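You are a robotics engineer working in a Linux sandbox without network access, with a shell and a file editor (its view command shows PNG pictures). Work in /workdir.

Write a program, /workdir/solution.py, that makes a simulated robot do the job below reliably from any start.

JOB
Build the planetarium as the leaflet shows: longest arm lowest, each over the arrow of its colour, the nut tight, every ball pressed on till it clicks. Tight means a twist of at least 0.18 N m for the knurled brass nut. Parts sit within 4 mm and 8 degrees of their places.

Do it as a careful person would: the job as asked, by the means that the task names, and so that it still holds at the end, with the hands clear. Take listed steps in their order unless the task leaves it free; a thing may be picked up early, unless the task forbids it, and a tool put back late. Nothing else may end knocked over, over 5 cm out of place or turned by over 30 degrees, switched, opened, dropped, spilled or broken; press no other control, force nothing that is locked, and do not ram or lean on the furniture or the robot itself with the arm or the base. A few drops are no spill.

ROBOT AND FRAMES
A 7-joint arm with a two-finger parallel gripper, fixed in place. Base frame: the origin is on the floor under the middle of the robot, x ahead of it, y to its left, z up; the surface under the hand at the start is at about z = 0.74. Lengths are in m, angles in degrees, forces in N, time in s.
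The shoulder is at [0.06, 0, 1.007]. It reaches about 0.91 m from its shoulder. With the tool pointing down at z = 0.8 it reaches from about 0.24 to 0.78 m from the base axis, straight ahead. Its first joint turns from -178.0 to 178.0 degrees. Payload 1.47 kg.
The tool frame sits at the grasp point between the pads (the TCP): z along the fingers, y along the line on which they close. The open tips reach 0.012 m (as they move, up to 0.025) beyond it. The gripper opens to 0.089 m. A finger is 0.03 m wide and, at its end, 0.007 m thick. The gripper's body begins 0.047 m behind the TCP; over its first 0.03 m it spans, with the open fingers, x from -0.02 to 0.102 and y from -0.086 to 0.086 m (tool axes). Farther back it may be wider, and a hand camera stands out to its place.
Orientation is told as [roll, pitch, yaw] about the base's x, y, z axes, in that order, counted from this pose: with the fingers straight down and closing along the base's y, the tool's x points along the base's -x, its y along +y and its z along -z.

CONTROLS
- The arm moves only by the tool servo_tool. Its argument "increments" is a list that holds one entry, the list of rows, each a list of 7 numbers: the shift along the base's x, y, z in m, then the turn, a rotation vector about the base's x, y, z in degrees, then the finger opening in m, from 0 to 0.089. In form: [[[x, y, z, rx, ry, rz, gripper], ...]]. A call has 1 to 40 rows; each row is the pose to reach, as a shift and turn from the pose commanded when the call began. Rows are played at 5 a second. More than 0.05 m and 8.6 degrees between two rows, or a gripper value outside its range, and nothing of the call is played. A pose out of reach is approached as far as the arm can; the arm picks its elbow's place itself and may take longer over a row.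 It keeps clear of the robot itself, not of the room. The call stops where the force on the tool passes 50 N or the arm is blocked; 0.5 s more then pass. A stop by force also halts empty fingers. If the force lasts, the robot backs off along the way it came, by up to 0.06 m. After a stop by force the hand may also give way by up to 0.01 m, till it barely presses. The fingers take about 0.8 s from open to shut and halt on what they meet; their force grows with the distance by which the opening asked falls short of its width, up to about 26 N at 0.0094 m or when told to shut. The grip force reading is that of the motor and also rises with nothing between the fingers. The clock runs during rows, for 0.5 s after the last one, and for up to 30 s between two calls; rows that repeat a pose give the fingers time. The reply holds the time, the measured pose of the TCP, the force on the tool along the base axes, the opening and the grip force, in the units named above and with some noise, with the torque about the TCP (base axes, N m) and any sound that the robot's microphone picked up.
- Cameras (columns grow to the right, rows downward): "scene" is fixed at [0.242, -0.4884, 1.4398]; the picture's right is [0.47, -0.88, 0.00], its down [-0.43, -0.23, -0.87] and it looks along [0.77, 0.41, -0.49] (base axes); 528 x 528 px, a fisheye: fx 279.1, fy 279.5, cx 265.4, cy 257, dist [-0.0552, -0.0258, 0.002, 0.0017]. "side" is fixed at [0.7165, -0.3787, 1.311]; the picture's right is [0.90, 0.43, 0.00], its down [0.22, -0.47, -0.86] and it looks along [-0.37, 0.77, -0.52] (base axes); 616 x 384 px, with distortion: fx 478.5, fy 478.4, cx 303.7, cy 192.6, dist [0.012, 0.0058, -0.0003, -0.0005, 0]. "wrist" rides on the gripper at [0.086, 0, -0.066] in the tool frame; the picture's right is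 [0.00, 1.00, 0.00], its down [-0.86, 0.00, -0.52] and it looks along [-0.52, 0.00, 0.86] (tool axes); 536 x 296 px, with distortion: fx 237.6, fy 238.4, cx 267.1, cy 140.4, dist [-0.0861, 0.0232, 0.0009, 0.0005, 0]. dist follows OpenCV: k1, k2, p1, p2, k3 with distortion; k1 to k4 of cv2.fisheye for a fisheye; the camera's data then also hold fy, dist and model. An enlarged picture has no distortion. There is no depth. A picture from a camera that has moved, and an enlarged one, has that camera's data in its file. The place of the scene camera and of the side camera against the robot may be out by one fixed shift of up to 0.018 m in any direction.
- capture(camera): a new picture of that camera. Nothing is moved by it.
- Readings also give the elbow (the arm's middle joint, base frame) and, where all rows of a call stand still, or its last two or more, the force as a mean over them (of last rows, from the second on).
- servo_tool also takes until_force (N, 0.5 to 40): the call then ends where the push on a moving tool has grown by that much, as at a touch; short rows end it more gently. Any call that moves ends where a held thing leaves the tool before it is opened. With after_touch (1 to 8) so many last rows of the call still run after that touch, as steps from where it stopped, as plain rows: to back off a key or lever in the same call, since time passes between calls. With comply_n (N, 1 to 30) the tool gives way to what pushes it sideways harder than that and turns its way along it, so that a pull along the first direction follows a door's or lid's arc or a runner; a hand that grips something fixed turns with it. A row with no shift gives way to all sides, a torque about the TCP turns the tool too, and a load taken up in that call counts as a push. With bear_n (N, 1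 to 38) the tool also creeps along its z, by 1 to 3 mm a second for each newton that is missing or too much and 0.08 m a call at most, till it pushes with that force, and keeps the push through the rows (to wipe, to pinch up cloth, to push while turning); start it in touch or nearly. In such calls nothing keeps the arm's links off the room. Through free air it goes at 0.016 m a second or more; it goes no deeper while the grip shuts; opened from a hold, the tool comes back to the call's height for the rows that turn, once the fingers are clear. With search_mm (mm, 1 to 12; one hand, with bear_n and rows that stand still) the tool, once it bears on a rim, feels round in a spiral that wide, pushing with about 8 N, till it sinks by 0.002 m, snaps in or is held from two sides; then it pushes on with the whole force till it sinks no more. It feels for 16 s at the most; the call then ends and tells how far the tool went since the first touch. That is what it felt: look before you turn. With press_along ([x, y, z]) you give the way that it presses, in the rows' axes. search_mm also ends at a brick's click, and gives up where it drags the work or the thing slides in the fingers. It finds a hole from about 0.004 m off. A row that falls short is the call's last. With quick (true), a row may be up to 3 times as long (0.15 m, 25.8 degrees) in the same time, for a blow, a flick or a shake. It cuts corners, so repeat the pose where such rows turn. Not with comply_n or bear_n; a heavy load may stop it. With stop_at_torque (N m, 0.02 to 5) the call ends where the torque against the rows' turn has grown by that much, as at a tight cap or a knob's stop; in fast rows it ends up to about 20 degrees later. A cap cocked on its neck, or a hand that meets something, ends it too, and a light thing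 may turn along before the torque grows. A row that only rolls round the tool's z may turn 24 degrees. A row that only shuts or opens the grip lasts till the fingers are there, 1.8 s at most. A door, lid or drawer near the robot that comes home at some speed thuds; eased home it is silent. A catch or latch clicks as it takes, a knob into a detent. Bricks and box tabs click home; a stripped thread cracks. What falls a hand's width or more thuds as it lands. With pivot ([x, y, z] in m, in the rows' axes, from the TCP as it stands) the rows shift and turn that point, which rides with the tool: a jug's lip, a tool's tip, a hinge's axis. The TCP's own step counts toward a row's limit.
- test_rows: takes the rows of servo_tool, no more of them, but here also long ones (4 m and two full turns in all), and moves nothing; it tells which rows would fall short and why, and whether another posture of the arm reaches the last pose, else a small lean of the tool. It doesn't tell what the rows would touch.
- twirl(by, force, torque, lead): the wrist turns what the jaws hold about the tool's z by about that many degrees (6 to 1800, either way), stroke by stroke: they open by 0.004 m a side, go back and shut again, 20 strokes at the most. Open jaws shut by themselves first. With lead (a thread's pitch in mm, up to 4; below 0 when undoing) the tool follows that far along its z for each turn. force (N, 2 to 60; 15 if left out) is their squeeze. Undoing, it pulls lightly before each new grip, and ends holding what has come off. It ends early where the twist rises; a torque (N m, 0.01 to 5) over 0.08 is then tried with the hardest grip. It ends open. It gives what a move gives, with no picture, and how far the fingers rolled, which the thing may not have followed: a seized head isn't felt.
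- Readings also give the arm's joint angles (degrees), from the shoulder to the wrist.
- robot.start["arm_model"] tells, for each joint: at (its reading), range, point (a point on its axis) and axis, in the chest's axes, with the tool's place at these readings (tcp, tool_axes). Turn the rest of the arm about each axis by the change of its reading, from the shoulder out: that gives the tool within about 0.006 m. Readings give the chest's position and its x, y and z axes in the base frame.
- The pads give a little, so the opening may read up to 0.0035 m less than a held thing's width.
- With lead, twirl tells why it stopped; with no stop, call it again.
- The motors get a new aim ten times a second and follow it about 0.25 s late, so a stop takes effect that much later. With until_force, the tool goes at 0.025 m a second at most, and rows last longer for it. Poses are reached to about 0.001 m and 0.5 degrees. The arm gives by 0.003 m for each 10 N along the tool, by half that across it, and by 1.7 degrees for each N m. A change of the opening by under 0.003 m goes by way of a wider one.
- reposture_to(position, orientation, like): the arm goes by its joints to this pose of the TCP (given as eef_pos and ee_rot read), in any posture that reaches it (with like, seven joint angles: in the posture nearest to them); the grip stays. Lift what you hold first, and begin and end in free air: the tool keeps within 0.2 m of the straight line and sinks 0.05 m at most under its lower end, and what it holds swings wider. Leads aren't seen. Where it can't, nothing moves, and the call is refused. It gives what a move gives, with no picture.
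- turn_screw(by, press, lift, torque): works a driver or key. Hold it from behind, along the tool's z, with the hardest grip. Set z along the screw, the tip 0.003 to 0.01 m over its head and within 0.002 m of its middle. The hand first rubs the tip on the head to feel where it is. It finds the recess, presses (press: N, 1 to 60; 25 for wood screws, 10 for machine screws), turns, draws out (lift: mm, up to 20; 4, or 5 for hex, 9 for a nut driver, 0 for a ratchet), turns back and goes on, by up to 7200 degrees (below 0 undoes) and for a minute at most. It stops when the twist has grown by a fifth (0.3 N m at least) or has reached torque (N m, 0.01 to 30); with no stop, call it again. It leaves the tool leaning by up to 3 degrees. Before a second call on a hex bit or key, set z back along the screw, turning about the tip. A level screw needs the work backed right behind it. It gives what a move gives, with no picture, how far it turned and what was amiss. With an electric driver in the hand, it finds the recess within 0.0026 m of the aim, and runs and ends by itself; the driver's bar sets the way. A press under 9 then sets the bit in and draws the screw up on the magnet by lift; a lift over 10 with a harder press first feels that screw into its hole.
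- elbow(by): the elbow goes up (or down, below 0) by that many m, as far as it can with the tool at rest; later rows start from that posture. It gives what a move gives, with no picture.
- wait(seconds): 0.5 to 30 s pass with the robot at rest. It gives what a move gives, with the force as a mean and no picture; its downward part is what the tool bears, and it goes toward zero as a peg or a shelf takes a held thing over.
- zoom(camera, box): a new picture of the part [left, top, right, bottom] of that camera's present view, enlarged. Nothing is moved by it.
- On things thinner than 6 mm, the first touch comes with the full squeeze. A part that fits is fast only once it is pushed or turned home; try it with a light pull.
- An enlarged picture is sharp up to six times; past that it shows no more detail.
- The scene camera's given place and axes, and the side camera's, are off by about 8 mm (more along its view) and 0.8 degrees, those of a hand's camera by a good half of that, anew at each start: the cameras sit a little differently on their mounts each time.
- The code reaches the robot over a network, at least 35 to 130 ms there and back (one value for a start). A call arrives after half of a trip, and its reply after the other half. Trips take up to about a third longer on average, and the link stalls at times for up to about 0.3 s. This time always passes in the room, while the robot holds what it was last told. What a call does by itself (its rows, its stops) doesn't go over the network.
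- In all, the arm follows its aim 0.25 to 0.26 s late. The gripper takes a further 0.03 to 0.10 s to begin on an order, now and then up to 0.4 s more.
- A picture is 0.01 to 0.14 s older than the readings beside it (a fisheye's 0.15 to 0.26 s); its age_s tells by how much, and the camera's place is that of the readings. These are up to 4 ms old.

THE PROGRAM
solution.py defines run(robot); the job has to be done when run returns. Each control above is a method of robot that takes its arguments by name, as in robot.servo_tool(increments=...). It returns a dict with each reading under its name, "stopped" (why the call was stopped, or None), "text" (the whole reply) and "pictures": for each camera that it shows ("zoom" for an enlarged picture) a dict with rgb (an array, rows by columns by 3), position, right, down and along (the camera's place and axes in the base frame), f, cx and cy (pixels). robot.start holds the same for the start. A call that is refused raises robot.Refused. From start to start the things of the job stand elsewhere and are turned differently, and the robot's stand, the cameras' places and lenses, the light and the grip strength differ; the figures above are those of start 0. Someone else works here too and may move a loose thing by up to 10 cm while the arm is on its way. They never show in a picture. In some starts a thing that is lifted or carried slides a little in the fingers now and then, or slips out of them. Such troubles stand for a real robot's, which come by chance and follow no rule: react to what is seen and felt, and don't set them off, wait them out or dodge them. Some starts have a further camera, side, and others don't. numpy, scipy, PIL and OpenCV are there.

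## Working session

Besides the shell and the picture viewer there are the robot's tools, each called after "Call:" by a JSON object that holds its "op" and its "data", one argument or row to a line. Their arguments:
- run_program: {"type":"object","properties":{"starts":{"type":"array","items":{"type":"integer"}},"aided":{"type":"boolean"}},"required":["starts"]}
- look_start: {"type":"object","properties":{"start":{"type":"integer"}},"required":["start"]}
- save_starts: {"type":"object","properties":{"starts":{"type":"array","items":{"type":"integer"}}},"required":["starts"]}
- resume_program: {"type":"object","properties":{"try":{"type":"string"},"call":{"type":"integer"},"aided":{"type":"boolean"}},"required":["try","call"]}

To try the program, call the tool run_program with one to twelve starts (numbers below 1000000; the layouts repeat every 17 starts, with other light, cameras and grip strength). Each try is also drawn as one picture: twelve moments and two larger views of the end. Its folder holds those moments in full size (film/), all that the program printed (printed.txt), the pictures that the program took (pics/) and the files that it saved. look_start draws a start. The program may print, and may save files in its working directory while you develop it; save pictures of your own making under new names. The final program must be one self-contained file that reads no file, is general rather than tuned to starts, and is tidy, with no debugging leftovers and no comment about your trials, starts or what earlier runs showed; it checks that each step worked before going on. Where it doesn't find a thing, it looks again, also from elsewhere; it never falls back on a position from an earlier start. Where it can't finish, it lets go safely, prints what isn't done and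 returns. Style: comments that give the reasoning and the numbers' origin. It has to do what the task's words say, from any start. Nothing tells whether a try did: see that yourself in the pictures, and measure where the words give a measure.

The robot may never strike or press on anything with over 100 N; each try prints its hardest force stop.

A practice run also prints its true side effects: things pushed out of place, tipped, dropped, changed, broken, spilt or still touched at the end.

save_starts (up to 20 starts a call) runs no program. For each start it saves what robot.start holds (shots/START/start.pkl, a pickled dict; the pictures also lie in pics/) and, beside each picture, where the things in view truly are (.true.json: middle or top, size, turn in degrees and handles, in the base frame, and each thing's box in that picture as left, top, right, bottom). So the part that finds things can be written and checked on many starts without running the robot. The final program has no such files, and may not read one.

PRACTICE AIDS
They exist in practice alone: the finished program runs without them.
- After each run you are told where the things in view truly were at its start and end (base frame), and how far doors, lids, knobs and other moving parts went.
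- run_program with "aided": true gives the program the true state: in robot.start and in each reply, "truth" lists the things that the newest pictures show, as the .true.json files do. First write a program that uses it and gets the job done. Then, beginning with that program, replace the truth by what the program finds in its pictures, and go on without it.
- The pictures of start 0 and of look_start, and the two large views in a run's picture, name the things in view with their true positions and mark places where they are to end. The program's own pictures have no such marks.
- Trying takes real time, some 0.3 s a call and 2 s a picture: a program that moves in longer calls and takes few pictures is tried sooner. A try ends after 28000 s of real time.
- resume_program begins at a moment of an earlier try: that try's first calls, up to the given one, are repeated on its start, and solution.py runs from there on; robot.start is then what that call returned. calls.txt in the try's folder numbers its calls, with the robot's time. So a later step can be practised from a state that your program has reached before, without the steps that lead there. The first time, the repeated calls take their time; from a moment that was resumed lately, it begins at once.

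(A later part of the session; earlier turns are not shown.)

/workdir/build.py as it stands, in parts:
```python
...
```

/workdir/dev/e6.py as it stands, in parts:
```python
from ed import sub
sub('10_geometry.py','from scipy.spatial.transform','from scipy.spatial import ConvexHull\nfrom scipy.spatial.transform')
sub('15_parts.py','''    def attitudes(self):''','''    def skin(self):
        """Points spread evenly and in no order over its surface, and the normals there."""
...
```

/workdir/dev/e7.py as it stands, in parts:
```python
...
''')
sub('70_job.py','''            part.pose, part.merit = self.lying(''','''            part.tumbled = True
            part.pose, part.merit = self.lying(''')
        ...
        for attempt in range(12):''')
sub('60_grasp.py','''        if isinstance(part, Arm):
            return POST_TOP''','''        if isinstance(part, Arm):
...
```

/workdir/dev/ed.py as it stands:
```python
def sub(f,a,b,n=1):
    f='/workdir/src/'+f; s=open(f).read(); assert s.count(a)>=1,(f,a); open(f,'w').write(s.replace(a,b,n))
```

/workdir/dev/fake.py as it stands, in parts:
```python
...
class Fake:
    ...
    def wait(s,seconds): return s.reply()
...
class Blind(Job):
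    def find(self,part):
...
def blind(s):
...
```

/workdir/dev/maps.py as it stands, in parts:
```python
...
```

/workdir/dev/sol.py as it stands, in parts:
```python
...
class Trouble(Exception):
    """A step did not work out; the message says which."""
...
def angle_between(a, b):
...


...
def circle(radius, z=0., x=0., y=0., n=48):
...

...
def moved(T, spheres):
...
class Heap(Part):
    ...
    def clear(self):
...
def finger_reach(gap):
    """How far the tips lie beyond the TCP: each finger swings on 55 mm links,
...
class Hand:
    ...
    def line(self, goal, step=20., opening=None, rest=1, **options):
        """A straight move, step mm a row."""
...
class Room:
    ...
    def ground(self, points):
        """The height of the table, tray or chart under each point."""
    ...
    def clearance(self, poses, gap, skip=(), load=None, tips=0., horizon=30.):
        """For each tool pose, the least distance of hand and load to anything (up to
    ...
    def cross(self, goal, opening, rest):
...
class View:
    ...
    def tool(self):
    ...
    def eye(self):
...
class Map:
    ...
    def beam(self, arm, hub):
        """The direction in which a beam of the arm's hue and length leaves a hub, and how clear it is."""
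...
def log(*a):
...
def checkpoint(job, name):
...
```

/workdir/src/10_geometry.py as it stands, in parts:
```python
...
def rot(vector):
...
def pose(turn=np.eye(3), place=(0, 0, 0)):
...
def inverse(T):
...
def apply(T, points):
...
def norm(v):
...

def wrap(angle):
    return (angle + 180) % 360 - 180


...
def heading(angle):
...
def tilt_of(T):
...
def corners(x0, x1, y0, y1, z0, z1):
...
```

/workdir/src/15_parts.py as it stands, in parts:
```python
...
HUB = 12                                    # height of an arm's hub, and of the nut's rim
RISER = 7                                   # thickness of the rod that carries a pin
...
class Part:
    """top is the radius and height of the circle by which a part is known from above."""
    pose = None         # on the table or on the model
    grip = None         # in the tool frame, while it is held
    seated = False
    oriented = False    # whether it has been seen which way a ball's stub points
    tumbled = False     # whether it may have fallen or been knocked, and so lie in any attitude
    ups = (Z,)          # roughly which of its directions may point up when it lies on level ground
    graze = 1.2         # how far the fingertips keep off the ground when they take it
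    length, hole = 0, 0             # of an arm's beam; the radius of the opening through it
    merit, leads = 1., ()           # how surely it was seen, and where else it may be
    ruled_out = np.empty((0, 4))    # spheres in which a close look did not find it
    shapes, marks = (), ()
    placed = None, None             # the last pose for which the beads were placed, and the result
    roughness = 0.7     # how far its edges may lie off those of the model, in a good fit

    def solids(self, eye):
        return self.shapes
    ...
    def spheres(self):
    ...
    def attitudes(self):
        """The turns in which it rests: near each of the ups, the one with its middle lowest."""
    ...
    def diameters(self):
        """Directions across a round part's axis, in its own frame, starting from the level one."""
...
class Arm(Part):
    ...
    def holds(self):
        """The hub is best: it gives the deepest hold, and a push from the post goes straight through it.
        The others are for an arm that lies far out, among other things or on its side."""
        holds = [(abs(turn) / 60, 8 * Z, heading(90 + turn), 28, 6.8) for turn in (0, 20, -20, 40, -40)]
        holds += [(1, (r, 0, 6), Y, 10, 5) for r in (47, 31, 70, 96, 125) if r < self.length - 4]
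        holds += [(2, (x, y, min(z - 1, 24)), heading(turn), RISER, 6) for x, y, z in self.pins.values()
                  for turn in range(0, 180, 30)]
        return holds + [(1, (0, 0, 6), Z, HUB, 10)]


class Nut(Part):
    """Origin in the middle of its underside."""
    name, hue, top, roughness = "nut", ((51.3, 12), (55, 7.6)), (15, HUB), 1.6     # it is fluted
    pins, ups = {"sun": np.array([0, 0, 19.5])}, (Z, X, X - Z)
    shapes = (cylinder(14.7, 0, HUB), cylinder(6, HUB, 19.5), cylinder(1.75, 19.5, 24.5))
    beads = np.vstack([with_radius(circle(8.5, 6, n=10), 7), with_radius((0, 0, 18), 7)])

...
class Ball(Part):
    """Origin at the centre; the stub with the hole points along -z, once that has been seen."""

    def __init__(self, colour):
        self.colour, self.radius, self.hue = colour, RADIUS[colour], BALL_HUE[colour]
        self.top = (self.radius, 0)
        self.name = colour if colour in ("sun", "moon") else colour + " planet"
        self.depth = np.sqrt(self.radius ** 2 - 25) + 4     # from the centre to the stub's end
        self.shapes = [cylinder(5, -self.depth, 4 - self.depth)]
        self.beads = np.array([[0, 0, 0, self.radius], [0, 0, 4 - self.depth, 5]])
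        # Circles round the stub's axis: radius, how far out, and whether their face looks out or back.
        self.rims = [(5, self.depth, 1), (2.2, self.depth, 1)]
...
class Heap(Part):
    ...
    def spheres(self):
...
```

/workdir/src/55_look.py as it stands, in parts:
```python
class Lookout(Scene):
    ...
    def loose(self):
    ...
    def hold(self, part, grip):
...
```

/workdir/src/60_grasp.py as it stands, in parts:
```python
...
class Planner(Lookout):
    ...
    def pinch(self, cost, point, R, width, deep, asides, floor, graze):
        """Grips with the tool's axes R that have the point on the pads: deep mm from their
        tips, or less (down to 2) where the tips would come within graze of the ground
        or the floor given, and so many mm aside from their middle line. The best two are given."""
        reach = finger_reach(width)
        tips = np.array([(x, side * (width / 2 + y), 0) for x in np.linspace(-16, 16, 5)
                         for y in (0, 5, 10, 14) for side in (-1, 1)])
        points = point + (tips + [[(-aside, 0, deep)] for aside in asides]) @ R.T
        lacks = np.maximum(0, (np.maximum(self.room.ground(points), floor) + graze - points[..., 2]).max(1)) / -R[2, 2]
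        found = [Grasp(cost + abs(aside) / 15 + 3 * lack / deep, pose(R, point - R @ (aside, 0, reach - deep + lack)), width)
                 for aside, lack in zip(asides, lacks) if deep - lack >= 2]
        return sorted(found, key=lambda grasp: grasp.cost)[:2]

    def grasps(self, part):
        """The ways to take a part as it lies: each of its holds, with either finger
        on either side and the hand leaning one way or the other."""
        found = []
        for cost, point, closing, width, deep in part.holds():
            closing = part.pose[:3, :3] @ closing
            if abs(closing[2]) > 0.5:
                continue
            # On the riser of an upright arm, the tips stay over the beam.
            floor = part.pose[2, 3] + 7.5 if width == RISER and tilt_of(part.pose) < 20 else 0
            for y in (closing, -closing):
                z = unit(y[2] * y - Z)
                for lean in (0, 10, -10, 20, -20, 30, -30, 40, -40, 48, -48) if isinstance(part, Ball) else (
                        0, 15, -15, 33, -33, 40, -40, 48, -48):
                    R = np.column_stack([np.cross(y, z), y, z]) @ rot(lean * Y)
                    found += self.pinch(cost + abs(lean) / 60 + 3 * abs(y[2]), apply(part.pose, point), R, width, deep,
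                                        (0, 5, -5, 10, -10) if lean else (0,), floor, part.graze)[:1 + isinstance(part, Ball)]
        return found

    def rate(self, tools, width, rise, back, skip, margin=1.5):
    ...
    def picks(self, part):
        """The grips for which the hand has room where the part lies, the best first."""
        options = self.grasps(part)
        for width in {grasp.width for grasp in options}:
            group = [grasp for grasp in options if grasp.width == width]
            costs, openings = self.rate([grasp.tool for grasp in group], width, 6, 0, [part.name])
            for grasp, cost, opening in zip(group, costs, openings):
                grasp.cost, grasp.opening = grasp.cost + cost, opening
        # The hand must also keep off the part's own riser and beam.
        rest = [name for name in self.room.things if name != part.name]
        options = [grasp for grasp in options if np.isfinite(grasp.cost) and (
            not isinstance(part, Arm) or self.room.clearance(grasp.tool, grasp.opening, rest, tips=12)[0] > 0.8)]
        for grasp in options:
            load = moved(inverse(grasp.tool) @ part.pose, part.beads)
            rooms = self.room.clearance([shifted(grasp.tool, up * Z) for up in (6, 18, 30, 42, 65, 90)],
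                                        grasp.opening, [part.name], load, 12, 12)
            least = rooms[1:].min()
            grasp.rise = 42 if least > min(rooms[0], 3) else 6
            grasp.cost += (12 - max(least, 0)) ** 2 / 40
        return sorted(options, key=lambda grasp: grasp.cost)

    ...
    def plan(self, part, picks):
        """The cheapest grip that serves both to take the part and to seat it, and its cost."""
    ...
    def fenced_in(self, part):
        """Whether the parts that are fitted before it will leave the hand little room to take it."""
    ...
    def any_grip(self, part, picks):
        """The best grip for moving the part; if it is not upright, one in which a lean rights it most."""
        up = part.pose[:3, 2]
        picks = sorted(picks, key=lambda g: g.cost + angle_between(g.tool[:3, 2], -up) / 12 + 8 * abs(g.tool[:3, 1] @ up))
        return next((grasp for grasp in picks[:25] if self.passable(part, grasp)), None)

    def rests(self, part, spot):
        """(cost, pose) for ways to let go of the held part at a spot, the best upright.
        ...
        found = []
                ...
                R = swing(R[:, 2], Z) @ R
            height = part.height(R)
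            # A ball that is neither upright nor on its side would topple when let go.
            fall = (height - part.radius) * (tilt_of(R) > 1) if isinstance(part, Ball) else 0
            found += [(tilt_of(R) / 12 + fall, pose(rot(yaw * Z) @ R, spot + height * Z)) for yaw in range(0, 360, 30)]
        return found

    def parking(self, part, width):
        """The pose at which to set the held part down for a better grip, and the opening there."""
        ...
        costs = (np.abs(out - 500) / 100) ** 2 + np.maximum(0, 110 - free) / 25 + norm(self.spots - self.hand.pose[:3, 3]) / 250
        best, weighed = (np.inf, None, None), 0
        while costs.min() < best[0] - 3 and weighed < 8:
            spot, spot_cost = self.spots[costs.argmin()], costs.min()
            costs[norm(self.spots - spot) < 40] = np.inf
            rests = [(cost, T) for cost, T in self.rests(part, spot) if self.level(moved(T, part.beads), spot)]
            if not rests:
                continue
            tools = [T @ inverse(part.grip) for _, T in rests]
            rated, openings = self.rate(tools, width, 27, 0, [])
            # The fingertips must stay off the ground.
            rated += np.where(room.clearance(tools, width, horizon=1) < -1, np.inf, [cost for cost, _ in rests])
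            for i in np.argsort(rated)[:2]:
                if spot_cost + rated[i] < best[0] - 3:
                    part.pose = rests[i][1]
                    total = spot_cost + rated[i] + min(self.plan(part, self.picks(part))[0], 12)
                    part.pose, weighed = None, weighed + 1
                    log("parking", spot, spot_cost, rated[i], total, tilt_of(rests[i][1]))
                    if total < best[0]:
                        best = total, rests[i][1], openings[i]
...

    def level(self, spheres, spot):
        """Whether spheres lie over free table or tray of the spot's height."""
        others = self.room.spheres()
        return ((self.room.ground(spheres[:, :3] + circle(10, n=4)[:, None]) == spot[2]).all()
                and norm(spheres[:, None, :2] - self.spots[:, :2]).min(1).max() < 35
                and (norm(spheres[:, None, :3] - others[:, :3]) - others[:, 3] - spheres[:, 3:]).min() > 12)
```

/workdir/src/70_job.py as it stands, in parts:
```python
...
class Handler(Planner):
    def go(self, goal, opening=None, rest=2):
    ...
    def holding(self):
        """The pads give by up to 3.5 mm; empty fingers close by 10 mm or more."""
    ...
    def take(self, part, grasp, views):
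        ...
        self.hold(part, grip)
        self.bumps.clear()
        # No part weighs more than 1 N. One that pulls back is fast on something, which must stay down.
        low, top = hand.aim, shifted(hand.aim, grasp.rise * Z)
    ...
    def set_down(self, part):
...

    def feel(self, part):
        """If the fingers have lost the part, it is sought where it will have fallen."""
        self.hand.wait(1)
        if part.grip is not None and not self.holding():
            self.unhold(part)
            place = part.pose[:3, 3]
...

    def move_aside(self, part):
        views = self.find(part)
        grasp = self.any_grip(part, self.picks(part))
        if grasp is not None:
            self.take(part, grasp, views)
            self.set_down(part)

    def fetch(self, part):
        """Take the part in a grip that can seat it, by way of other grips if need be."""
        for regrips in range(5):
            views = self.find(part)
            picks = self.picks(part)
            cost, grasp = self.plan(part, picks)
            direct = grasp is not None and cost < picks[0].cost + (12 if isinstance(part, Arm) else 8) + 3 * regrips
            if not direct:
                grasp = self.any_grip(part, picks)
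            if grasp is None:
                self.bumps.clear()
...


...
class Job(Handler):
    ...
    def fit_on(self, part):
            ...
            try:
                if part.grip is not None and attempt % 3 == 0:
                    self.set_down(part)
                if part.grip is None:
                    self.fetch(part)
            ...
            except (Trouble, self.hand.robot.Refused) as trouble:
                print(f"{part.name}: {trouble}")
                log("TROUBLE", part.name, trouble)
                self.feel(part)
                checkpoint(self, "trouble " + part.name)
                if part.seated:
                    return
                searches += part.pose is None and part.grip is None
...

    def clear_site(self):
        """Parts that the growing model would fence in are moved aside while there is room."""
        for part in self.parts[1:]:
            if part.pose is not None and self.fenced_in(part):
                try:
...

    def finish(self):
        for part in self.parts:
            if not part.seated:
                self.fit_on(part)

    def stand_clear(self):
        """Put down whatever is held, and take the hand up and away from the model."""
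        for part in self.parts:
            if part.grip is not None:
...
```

```bash
cd /workdir/dev; cat > /tmp/e1.py <<'EOF'
from ed import sub
sub('15_parts.py','''        """The hub is best: it gives the deepest hold, and a push from the post goes straight through it.
        The others are for an arm that lies far out, among other things or on its side."""
        holds = [(abs(turn) / 60, 8 * Z, heading(90 + turn), 28, 6.8) for turn in (0, 20, -20, 40, -40)]
        holds += [(1, (r, 0, 6), Y, 10, 5) for r in (47, 31, 70, 96, 125) if r < self.length - 4]
        holds += [(2, (x, y, min(z - 1, 24)), heading(turn), RISER, 6) for x, y, z in self.pins.values()
                  for turn in range(0, 180, 30)]
        return holds + [(1, (0, 0, 6), Z, HUB, 10)]
''','''        """The hub is best: it gives the deepest hold, and a push from the post goes straight through it.
        The others are for an arm that lies far out, among other things or overturned."""
        length = self.length
        holds = [(abs(turn) / 60, 8 * Z, heading(90 + turn), 28, 6.8) for turn in (0, 20, -20, 40, -40)]
        holds += [(1, (r, 0, 6), Y, 10, 5) for r in (47, 31, 70, 96, 125) if r < length - 4]
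        holds += [(2, (x, y, min(z - 1, 24)), heading(turn), RISER, 6) for x, y, z in self.pins.values()
                  for turn in range(0, 180, 30)]
        if tilt_of(self.pose) < 30:
            return holds
        holds += [(1, (0, 0, 6), Z, HUB, 10)] + [(1, (r, 0, 4), Z, 6, 8) for r in (47, 70, 96) if r < length - 20]
        holds += [(0, ((length - 9) / 2, 0, 4), X, length + 19, 8)] * (length < 60)        # end to end
        holds += [(1, (length, 24, 4), X, 10, 6)] * ("moon" in self.pins)
        # Only if the fingers close along the beam can a lean of the hand roll it upright.
        return [(cost + 8 * abs(way[1]), point, way, *rest) for cost, point, way, *rest in holds]
''')
sub('60_grasp.py','''or the floor given, and so many mm aside from their middle line. The best two are given."""''','''or the floor given, and so many mm aside from their middle line. The best come first."""''')
sub('60_grasp.py','''        return sorted(found, key=lambda grasp: grasp.cost)[:2]
''','''        return sorted(found, key=lambda grasp: grasp.cost)

    def clear_of(self, arm, tool, opening):
        """Whether the open hand keeps off an arm's own riser and beam."""
        rest = [name for name in self.room.things if name != arm.name]
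        return self.room.clearance(tool, opening, rest, tips=12)[0] > 0.8
''')
sub('60_grasp.py','''        found = []
        for cost, point, closing, width, deep in part.holds():
''','''        found, ball = [], isinstance(part, Ball)
        overturned = isinstance(part, Arm) and tilt_of(part.pose) > 20
        for cost, point, closing, width, deep in part.holds():
''')
sub('60_grasp.py','''if width == RISER and tilt_of(part.pose) < 20 else 0''','''if width == RISER and not overturned else 0''')
sub('60_grasp.py','''                for lean in (0, 10, -10, 20, -20, 30, -30, 40, -40, 48, -48) if isinstance(part, Ball) else (
                        0, 15, -15, 33, -33, 40, -40, 48, -48):
                    R = np.column_stack([np.cross(y, z), y, z]) @ rot(lean * Y)
                    found += self.pinch(cost + abs(lean) / 60 + 3 * abs(y[2]), apply(part.pose, point), R, width, deep,
                                        (0, 5, -5, 10, -10) if lean else (0,), floor, part.graze)[:1 + isinstance(part, Ball)]
        return found
''','''                for lean in either_way(10, 20, 30, 40, 48) if ball else either_way(15, 33, 40, 48):
                    R = np.column_stack([np.cross(y, z), y, z]) @ rot(lean * Y)
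                    asides = either_way(5, 10, 12.5) if overturned else either_way(5, 10) if lean else (0,)
                    options = self.pinch(cost + abs(lean) / 60 + 3 * abs(y[2]), apply(part.pose, point), R, width, deep,
                                         asides, floor, part.graze)
                    found += islice((grasp for grasp in options if not overturned or self.clear_of(part, grasp.tool, width + 8)), 1 + ball)
        return found
''')
sub('60_grasp.py','''        # The hand must also keep off the part's own riser and beam.
        rest = [name for name in self.room.things if name != part.name]
        options = [grasp for grasp in options if np.isfinite(grasp.cost) and (
            not isinstance(part, Arm) or self.room.clearance(grasp.tool, grasp.opening, rest, tips=12)[0] > 0.8)]
''','''        options = [grasp for grasp in options if np.isfinite(grasp.cost) and (
            not isinstance(part, Arm) or self.clear_of(part, grasp.tool, grasp.opening))]
''')
sub('10_geometry.py','''def wrap(angle):''','''def either_way(*amounts):
    return [0] + [sign * amount for amount in amounts for sign in (1, -1)]


def wrap(angle):''')
sub('60_grasp.py','''            height = part.height(R)
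            # A ball that is neither upright nor on its side would topple when let go.
            fall = (height - part.radius) * (tilt_of(R) > 1) if isinstance(part, Ball) else 0
''','''            # It falls the rest of the way if the fingertips are lower than it is.
            tips = corners(-16, 16, -width / 2 - 7, width / 2 + 7, 0, finger_reach(width))
            height = max(part.height(R), -(apply(inverse(part.grip), tips) @ R[2]).min())
            fall = height - part.height(R)
            # A ball that is neither upright nor on its side would topple when let go.
            if isinstance(part, Ball) and tilt_of(R) > 1:
                fall = height - part.radius
''')
sub('60_grasp.py','def rests(self, part, spot):','def rests(self, part, width, spot):')
sub('60_grasp.py','self.rests(part, spot)','self.rests(part, width, spot)')
sub('60_grasp.py','''            # The fingertips must stay off the ground.
            rated += np.where(room.clearance(tools, width, horizon=1) < -1, np.inf, [cost for cost, _ in rests])
            for i in np.argsort(rated)[:2]:
                if spot_cost + rated[i] < best[0] - 3:
                    part.pose = rests[i][1]
                    total = spot_cost + rated[i] + min(self.plan(part, self.picks(part))[0], 12)
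''','''            rated += np.where(room.clearance(tools, width, horizon=1) < -1, np.inf, [cost for cost, _ in rests])
            for i in np.argsort(rated)[:2]:
                if spot_cost + rated[i] < best[0] - 3:
                    part.pose = rests[i][1]
                    # How an arm or a nut that is let go aslant will lie can't be foreseen.
                    steady = isinstance(part, Ball) or tilt_of(part.pose) < 1
                    total = spot_cost + rated[i] + (min(self.plan(part, self.picks(part))[0], 12) if steady else 0)
''')
sub('70_job.py','''            cost, grasp = self.plan(part, picks)
''','''            # An arm that has toppled is stood up first, as it is measured best when it lies flat.
            cost, grasp = self.plan(part, [] if isinstance(part, Arm) and tilt_of(part.pose) > 8 else picks)
''')
EOF
python3 /tmp/e1.py 2>&1 || PYTHONPATH=. python3 /tmp/e1.py; cd ..; python3 build.py offline; cd dev
cat > t_up.py <<'EOF'
from fake import *
sol.log=lambda *a:None
j=blind(int(sys.argv[1]))
free=np.array([(norm(j.room.spheres()[:,:2]-s[:2])).min() for s in j.spots]); out=norm((j.spots-j.hand.chain.shoulder)[:,:2])
spot=j.spots[(free-abs(out-500)/3).argmax()]; print(spot)
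rng=np.random.default_rng(0)
for name in sys.argv[2:]:
    part=j.room.things[name.replace('_',' ')]; keep0=part.pose
    for R in part.attitudes()[1:] or [np.eye(3)]:
        R=rot(rng.uniform(0,360)*Z)@R; part.pose=pose(R,spot+part.height(R)*Z-R@(part.length/2*X)*(1,1,0)); print(name,'tilt %.0f'%tilt_of(part.pose),R[2],end=' ',flush=True)
        t=time.time(); picks=j.picks(part); g=j.any_grip(part,picks)
        if g is None: print('   no grip',len(picks)); continue
        G=inverse(g.tool)@part.pose; j.hold(part,G); j.width=g.width
        T,op=j.parking(part,g.width); part.grip=None; j.room.load=None
        print('   width',g.width,'cost %.1f lean %.0f'%(g.cost,np.degrees(np.arcsin(g.tool[2,0]))),'->',None if T is None else ('tilt %.0f'%tilt_of(T),T[2,:3],'fall %.1f'%(T[2,3]-j.room.ground(T[:3,3])-part.height(T[:3,:3]))),'%.0fs'%(time.time()-t),flush=True)
    part.pose=keep0
EOF
(timeout 500 python3 t_up.py 81 blue_arm yellow_arm red_arm nut > /tmp/u1.txt 2>&1 &) ; timeout 500 python3 t_up.py 81 green_arm white_arm brown_arm ring > /tmp/u2.txt 2>&1; sleep 5; cat /tmp/u1.txt /tmp/u2.txt | cut -c1-200
```

```text
Traceback (most recent call last):
  File "/tmp/e1.py", line 1, in <module>
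    from ed import sub
ModuleNotFoundError: No module named 'ed'
[ 429.94 -483.72  740.26]
blue_arm tilt 91 [-0.06  1.   -0.02]    width 7 cost 4.1 lean -0 -> ('tilt 61', array([0.  , 0.88, 0.48]), 'fall -0.0') 13s
blue_arm tilt 91 [-0.05 -1.   -0.01]    width 7 cost 5.5 lean -33 -> ('tilt 18', array([-0.  , -0.31,  0.95]), 'fall -0.0') 2s
blue_arm tilt 153 [ 0.45  0.05 -0.89]    width 7 cost 4.8 lean 42 -> ('tilt 119', array([-0.  ,  0.87, -0.49]), 'fall 0.0') 72s
yellow_arm tilt 90 [-0.08  1.    0.  ]    width 7 cost 4.1 lean 0 -> ('tilt 40', array([-0.  ,  0.64,  0.77]), 'fall 0.0') 3s
yellow_arm tilt 90 [-0.08 -1.   -0.  ]    width 7 cost 4.2 lean 0 -> ('tilt 40', array([ 0.  , -0.64,  0.76]), 'fall -0.0') 4s
yellow_arm tilt 153 [ 0.45  0.05 -0.89]    width 7 cost 4.8 lean 42 -> ('tilt 99', array([-0.  ,  0.99, -0.16]), 'fall -0.0') 74s
red_arm tilt 92 [-0.1   0.99 -0.04]    width 7 cost 4.6 lean 0 -> ('tilt 52', array([-0.  ,  0.79,  0.61]), 'fall -0.0') 11s
red_arm tilt 91 [-0.1  -0.99 -0.02]    width 7 cost 4.5 lean 0 -> ('tilt 41', array([-0.  , -0.66,  0.76]), 'fall 0.0') 4s
red_arm tilt 153 [ 0.41  0.2  -0.89]    width 7 cost 5.7 lean 43 -> ('tilt 114', array([-0.  , -0.91, -0.41]), 'fall -0.0') 94s
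nut tilt 90 [ 0.98  0.18 -0.  ]    width 30 cost 1.1 lean 48 -> ('tilt 22', array([0.37, 0.07, 0.93]), 'fall 0.6') 1s
nut tilt 136 [ 0.63 -0.3  -0.72]    width 30 cost 1.1 lean 48 -> ('tilt 58', array([ 0.76, -0.37,  0.53]), 'fall 0.0') 22s
[ 429.94 -483.72  740.26]
green_arm tilt 94 [-0.12  0.99 -0.06]    width 10 cost 2.2 lean 48 -> ('tilt 16', array([-0.  ,  0.27,  0.96]), 'fall 0.0') 2s
green_arm tilt 94 [ 0.27 -0.96 -0.08]    width 7 cost 3.6 lean 46 -> ('tilt 17', array([ 0.  , -0.29,  0.96]), 'fall 0.0') 2s
green_arm tilt 157 [ 0.36  0.14 -0.92]    width 10 cost 4.6 lean 44 -> ('tilt 84', array([-0.  ,  0.99,  0.11]), 'fall 0.0') 73s
white_arm tilt 94 [-0.16  0.98 -0.07]    width 12 cost 1.2 lean 0 -> ('tilt 90', array([-0.16,  0.99, -0.  ]), 'fall -0.0') 83s
white_arm tilt 93 [-0.15 -0.99 -0.06]    width 12 cost 1.2 lean -0 -> ('tilt 90', array([-0.15, -0.99, -0.  ]), 'fall -0.0') 74s
white_arm tilt 155 [ 0.25 -0.34 -0.9 ]    width 75 cost 4.6 lean 46 -> ('tilt 91', array([ 0.  , -1.  , -0.02]), 'fall 0.0') 64s
brown_arm tilt 89 [-0.19  0.98  0.01]    width 12 cost 1.0 lean 0 -> ('tilt 90', array([-0.19,  0.98,  0.  ]), 'fall 0.0') 73s
brown_arm tilt 92 [-0.2  -0.98 -0.04]    width 12 cost 1.1 lean 0 -> ('tilt 90', array([-0.2 , -0.98, -0.  ]), 'fall 0.0') 67s
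brown_arm tilt 170 [ 0.18  0.02 -0.98] 
```

```bash
cd /workdir/dev; pkill -f t_up.py; cat > /tmp/e1.py <<'EOF'
from ed import sub
sub('15_parts.py','''        holds += [(0, ((length - 9) / 2, 0, 4), X, length + 19, 8)] * (length < 60)        # end to end
        holds += [(1, (length, 24, 4), X, 10, 6)] * ("moon" in self.pins)
''','''        holds += [(1, (length, 24, 4), X, 10, 6)] * ("moon" in self.pins)
        level = self.diameters()[0]
        level = level * np.sign(level[0]) if abs(level[0]) > 0.9 else X
        holds += [(1.5, (x, y, min(z - 1, 24)), level, RISER, 6) for x, y, z in self.pins.values()]
        holds += [(0, (length + 5, 0, 4) - (length + 19) / 2 * level, level, length + 19, 8)] * (length < 60)      # end to end
''')
sub('15_parts.py','''    length, hole = 0, 0 ''','''    slant = 5           # so many degrees of tilt at setting down weigh as one unit of a plan's cost
    length, hole = 0, 0 ''')
sub('15_parts.py','''    """Origin at the centre; the stub with the hole points along -z, once that has been seen."""
''','''    """Origin at the centre; the stub with the hole points along -z, once that has been seen."""
    slant = 12
''')
sub('60_grasp.py','angle_between(g.tool[:3, 2], -up) / 12','angle_between(g.tool[:3, 2], -up) / part.slant')
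sub('60_grasp.py','''(tilt_of(R) / 12 + fall, pose(rot(yaw * Z) @ R, spot + height * Z)) for yaw in range(0, 360, 30)]
        return found
''','''(tilt_of(R) / part.slant + fall, pose(rot(yaw * Z) @ R, spot + height * Z)) for yaw in range(0, 360, 30)]
        least = min(cost for cost, _ in found)
        return [(cost - least, T) for cost, T in found]
''')
sub('60_grasp.py','''        best, weighed = (np.inf, None, None), 0
        while costs.min() < best[0] - 3 and weighed < 8:
''','''        best, weighed = (np.inf, None, None), 0
        while costs.min() < best[0] - 3 and weighed < 10:
''')
sub('60_grasp.py','''            tools = [T @ inverse(part.grip) for _, T in rests]
            rated,''','''            weighed += best[1] is not None
            tools = [T @ inverse(part.grip) for _, T in rests]
            rated,''')
EOF
PYTHONPATH=. python3 /tmp/e1.py; cd ..; python3 build.py offline; cd dev
(timeout 400 python3 t_up.py 81 blue_arm yellow_arm red_arm nut > /tmp/u1.txt 2>&1 &) ; timeout 400 python3 t_up.py 81 green_arm white_arm brown_arm ring > /tmp/u2.txt 2>&1; sleep 5; cat /tmp/u1.txt /tmp/u2.txt | cut -c1-200
```

```text
[ 429.94 -483.72  740.26]
blue_arm tilt 91 [-0.06  1.   -0.02]    width 7 cost 6.2 lean 40 -> ('tilt 21', array([-0.02,  0.36,  0.93]), 'fall -0.0') 9s
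blue_arm tilt 91 [-0.05 -1.   -0.01]    width 7 cost 5.0 lean 48 -> ('tilt 13', array([-0.01, -0.22,  0.98]), 'fall 0.0') 11s
blue_arm tilt 153 [ 0.45  0.05 -0.89]    width 7 cost 4.3 lean 42 -> ('tilt 89', array([0.  , 1.  , 0.02]), 'fall -0.0') 10s
yellow_arm tilt 90 [-0.08  1.    0.  ]    width 7 cost 3.3 lean -0 -> ('tilt 40', array([-0.05,  0.64,  0.77]), 'fall -0.0') 2s
yellow_arm tilt 90 [-0.08 -1.   -0.  ]    width 7 cost 3.4 lean 0 -> ('tilt 50', array([-0.06, -0.77,  0.64]), 'fall 0.0') 2s
yellow_arm tilt 153 [ 0.45  0.05 -0.89] [ 429.94 -483.72  740.26]
green_arm tilt 94 [-0.12  0.99 -0.06]    width 10 cost 2.2 lean 48 -> ('tilt 16', array([-0.  ,  0.27,  0.96]), 'fall 0.0') 2s
green_arm tilt 94 [ 0.27 -0.96 -0.08]    width 7 cost 3.6 lean 46 -> ('tilt 17', array([ 0.  , -0.29,  0.96]), 'fall 0.0') 11s
green_arm tilt 157 [ 0.36  0.14 -0.92]    width 10 cost 4.6 lean 44 -> ('tilt 84', array([-0.  ,  0.99,  0.11]), 'fall 0.0') 5s
white_arm tilt 94 [-0.16  0.98 -0.07]    width 75 cost 4.3 lean -15 -> ('tilt 79', array([-0.16,  0.97,  0.19]), 'fall 0.0') 2s
white_arm tilt 93 [-0.15 -0.99 -0.06]    width 75 cost 4.9 lean 40 -> ('tilt 43', array([-0.11, -0.68,  0.73]), 'fall 1.0') 1s
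white_arm tilt 155 [ 0.25 -0.34 -0.9 ]    width 75 cost 4.6 lean 46 -> ('tilt 91', array([ 0.  , -1.  , -0.02]), 'fall 0.0') 2s
brown_arm tilt 89 [-0.19  0.98  0.01]    width 60 cost 6.5 lean 48 -> ('tilt 31', array([-0.1 ,  0.51,  0.85]), 'fall 0.9') 2s
brown_arm tilt 92 [-0.2  -0.98 -0.04]    width 60 cost 4.6 lean -15 -> ('tilt 77', array([-0.2 , -0.95,  0.22]), 'fall 0.0') 2s
brown_arm tilt 170 [ 0.18  0.02 -0.98]    width 60 cost 6.1 lean 47 -> ('tilt 103', array([ 0.  , -0.97, -0.22]), 'fall 1.0') 3s
ring tilt 0 [0. 0. 1.]    width 56 cost 1.8 lean 0 -> ('tilt 0', array([0., 0., 1.]), 'fall 0.0') 7s
```

```bash
cd /workdir/dev; pkill -f t_up.py; cat > /tmp/e1.py <<'EOF'
from ed import sub
sub('60_grasp.py','''            fall = height - part.height(R)
''','''            fall = (height - part.height(R)) / 4
''')
EOF
PYTHONPATH=. python3 /tmp/e1.py; cd ..; python3 build.py offline; cd dev
cat > /tmp/p.py <<'EOF'
import sys,signal,cProfile,pstats
sys.argv=['t','81','blue_arm','yellow_arm']
sys.path.insert(0,'.')
def h(*a): raise KeyboardInterrupt
signal.signal(signal.SIGALRM,h); signal.alarm(100)
pr=cProfile.Profile()
try: pr.runctx(open('t_up.py').read(),globals(),globals())
except KeyboardInterrupt:
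    import traceback; print(traceback.format_exc()[-900:])
pstats.Stats(pr).sort_stats('cumtime').print_stats(16)
EOF
timeout 200 python3 /tmp/p.py 2>&1 | cut -c1-170
```

```text
[ 429.94 -483.72  740.26]
blue_arm tilt 91 [-0.06  1.   -0.02]    width 7 cost 6.2 lean 40 -> ('tilt 21', array([-0.02,  0.36,  0.93]), 'fall -0.0') 10s
blue_arm tilt 91 [-0.05 -1.   -0.01]    width 7 cost 5.0 lean 48 -> ('tilt 13', array([-0.01, -0.22,  0.98]), 'fall 0.0') 12s
blue_arm tilt 153 [ 0.45  0.05 -0.89]    width 7 cost 4.3 lean 42 -> ('tilt 89', array([0.  , 1.  , 0.02]), 'fall -0.0') 11s
yellow_arm tilt 90 [-0.08  1.    0.  ]    width 7 cost 3.3 lean -0 -> ('tilt 40', array([-0.05,  0.64,  0.77]), 'fall -0.0') 2s
yellow_arm tilt 90 [-0.08 -1.   -0.  ]    width 7 cost 3.4 lean 0 -> ('tilt 50', array([-0.06, -0.77,  0.64]), 'fall 0.0') 2s
yellow_arm tilt 153 [ 0.45  0.05 -0.89]    width 7 cost 4.3 lean 42 -> ('tilt 99', array([-0.  ,  0.99, -0.16]), 'fall -0.0') 13s
         5566722 function calls (5550246 primitive calls) in 74.046 seconds

   Ordered by: cumulative time
   List reduced from 2475 to 16 due to restriction <16>

   ncalls  tottime  percall  cumtime  percall filename:lineno(function)
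    401/1    0.014    0.000   74.082   74.082 {built-in method builtins.exec}
        6    0.294    0.049   36.262    6.044 /workdir/dev/sol.py:2144(parking)
     6660    8.743    0.001   25.810    0.004 /workdir/dev/sol.py:2174(level)
        1    0.000    0.000   22.899   22.899 /workdir/dev/fake.py:58(blind)
        1    0.002    0.002   22.899   22.899 /workdir/dev/maps.py:11(mapped)
        1    0.007    0.007   22.843   22.843 /workdir/dev/sol.py:1561(map_table)
    67652    0.345    0.000   14.260    0.000 /workdir/dev/sol.py:52(norm)
   264465   14.094    0.000   14.094    0.000 {method 'reduce' of 'numpy.ufunc' objects}
        6    0.048    0.008   12.977    2.163 /workdir/dev/sol.py:2058(picks)
        1    0.018    0.018   12.612   12.612 /workdir/dev/sol.py:1605(locate)
       21    0.005    0.000   12.493    0.595 /workdir/dev/sol.py:1588(candidates)
     5929    4.497    0.001   11.988    0.002 /workdir/dev/sol.py:642(clearance)
       59    0.070    0.001   11.869    0.201 /workdir/dev/sol.py:2006(rate)
    17106    2.731    0.000    7.176    0.000 /workdir/dev/sol.py:631(ground)
       21    0.149    0.007    6.641    0.316 /workdir/dev/sol.py:1268(discs)
```

```bash
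cd /workdir/dev; cat > /tmp/e1.py <<'EOF'
from ed import sub
sub('60_grasp.py','''        others = self.room.spheres()
        return ((self.room.ground(spheres[:, :3] + circle(10, n=4)[:, None]) == spot[2]).all()
                and norm(spheres[:, None, :2] - self.spots[:, :2]).min(1).max() < 35
                and (norm(spheres[:, None, :3] - others[:, :3]) - others[:, 3] - spheres[:, 3:]).min() > 12)''','''        middle = spheres[:, :2].mean(0)
        reach = norm(spheres[:, :2] - middle).max() + 50
        others, spots = (near[norm(near[:, :2] - middle) < reach] for near in (self.room.spheres(), self.spots))
        return ((self.room.ground(spheres[:, :3] + circle(10, n=4)[:, None]) == spot[2]).all()
                and norm(spheres[:, None, :2] - spots[:, :2]).min(1).max() < 35
                and (norm(spheres[:, None, :3] - others[:, :3]) - others[:, 3] - spheres[:, 3:] > 12).all())''')
sub('70_job.py','''    def feel(self, part):
        """If the fingers have lost the part, it is sought where it will have fallen."""
        self.hand.wait(1)
        if part.grip is not None and not self.holding():
''','''    def held(self):
        return next((part for part in self.parts if part.grip is not None), None)

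    def recover(self, trouble, subject):
        """Report a trouble. If the fingers have lost their part, it will be sought where it has fallen."""
        print(f"{subject.name}: {trouble}")
        log("TROUBLE", subject.name, trouble)
        self.hand.wait(1)
        part = self.held()
        if part and not self.holding():
''')
sub('70_job.py','''    def move_aside(self, part):
        views = self.find(part)
        grasp = self.any_grip(part, self.picks(part))
        if grasp is not None:
            self.take(part, grasp, views)
            self.set_down(part)
''','''    def move_aside(self, part):
        """Put a part in a freer place; False if it can't be gripped."""
        views = self.find(part)
        grasp = self.any_grip(part, self.picks(part))
        if grasp is not None:
            self.take(part, grasp, views)
            self.set_down(part)
        return grasp is not None

    def make_room(self, part):
        """Forget what the fingers have met, or else move the nearest neighbour that can be moved."""
        if len(self.bumps.beads):
            return self.bumps.clear()
        gaps = {other: norm(other.spheres()[:, None, :3] - part.spheres()[:, :3]).min()
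                for other in self.loose() if other is not part and other.pose is not None}
        return any(self.move_aside(other) for other in sorted(gaps, key=gaps.get) if gaps[other] < 90)
''')
sub('70_job.py','''                self.bumps.clear()
                raise Trouble("there is no room''','''                self.make_room(part)
                raise Trouble("there is no room''')
sub('70_job.py','''                if part.grip is not None and attempt % 3 == 0:
                    self.set_down(part)
''','''                if self.held() and (self.held() is not part or attempt % 3 == 0):
                    self.set_down(self.held())
''')
sub('70_job.py','''                print(f"{part.name}: {trouble}")
                log("TROUBLE", part.name, trouble)
                self.feel(part)
                checkpoint(self, "trouble " + part.name)
''','''                self.recover(trouble, part)
                checkpoint(self, "trouble " + part.name)
''')
sub('70_job.py','''                    print(f"{part.name}: {trouble}")
                    log("TROUBLE", part.name, trouble)
                    self.feel(part)
                    if part.grip is not None:
                        self.set_down(part)
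''','''                    self.recover(trouble, part)
                    self.empty_hand()
''')
sub('70_job.py','''    def clear_site(self):''','''    def empty_hand(self):
        for _ in range(3):
            part = self.held()
            try:
                if part:
                    self.set_down(part)
            except (Trouble, self.hand.robot.Refused) as trouble:
                self.recover(trouble, part)

    def clear_site(self):''')
sub('70_job.py','''if part.pose is not None and self.fenced_in(part):''','''if not self.held() and part.pose is not None and self.fenced_in(part):''')
sub('70_job.py','''        for part in self.parts:
            if part.grip is not None:
                try:
                    self.set_down(part)
                except (Trouble, self.hand.robot.Refused) as trouble:
                    print(f"{part.name}: still in the hand, as {trouble}")
''','''        self.empty_hand()
''')
EOF
PYTHONPATH=. python3 /tmp/e1.py; cd ..; python3 build.py offline; cd dev; grep -n "feel(" ../src/*.py
(timeout 560 python3 fake.py 44 > /tmp/u1.txt 2>&1 &) ; timeout 560 python3 fake.py 60 > /tmp/u2.txt 2>&1; sleep 20; cat /tmp/u1.txt /tmp/u2.txt | cut -c1-200
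```

```text
== 44
== 60
  regrasps [] sim 582 real 179 carry 229s, height pct [107.61 172.22 240.   280.  ]
```

```bash
cd /workdir/dev; sleep 120; cat /tmp/u1.txt; pgrep -f fake.py
```

```text
== 44
  regrasps ['brown planet'] sim 635 real 265 carry 249s, height pct [ 77.17 168.57 202.32 280.  ]
```

```bash
cd /workdir; python3 build.py; cp -r src src_023; free -m | head -2; df -h . | tail -1
```

```text
               total        used        free      shared  buff/cache   available
Mem:            3987         373        3599          13         243        3613
/dev/vda        252G  4.5G   77G   6% /
```

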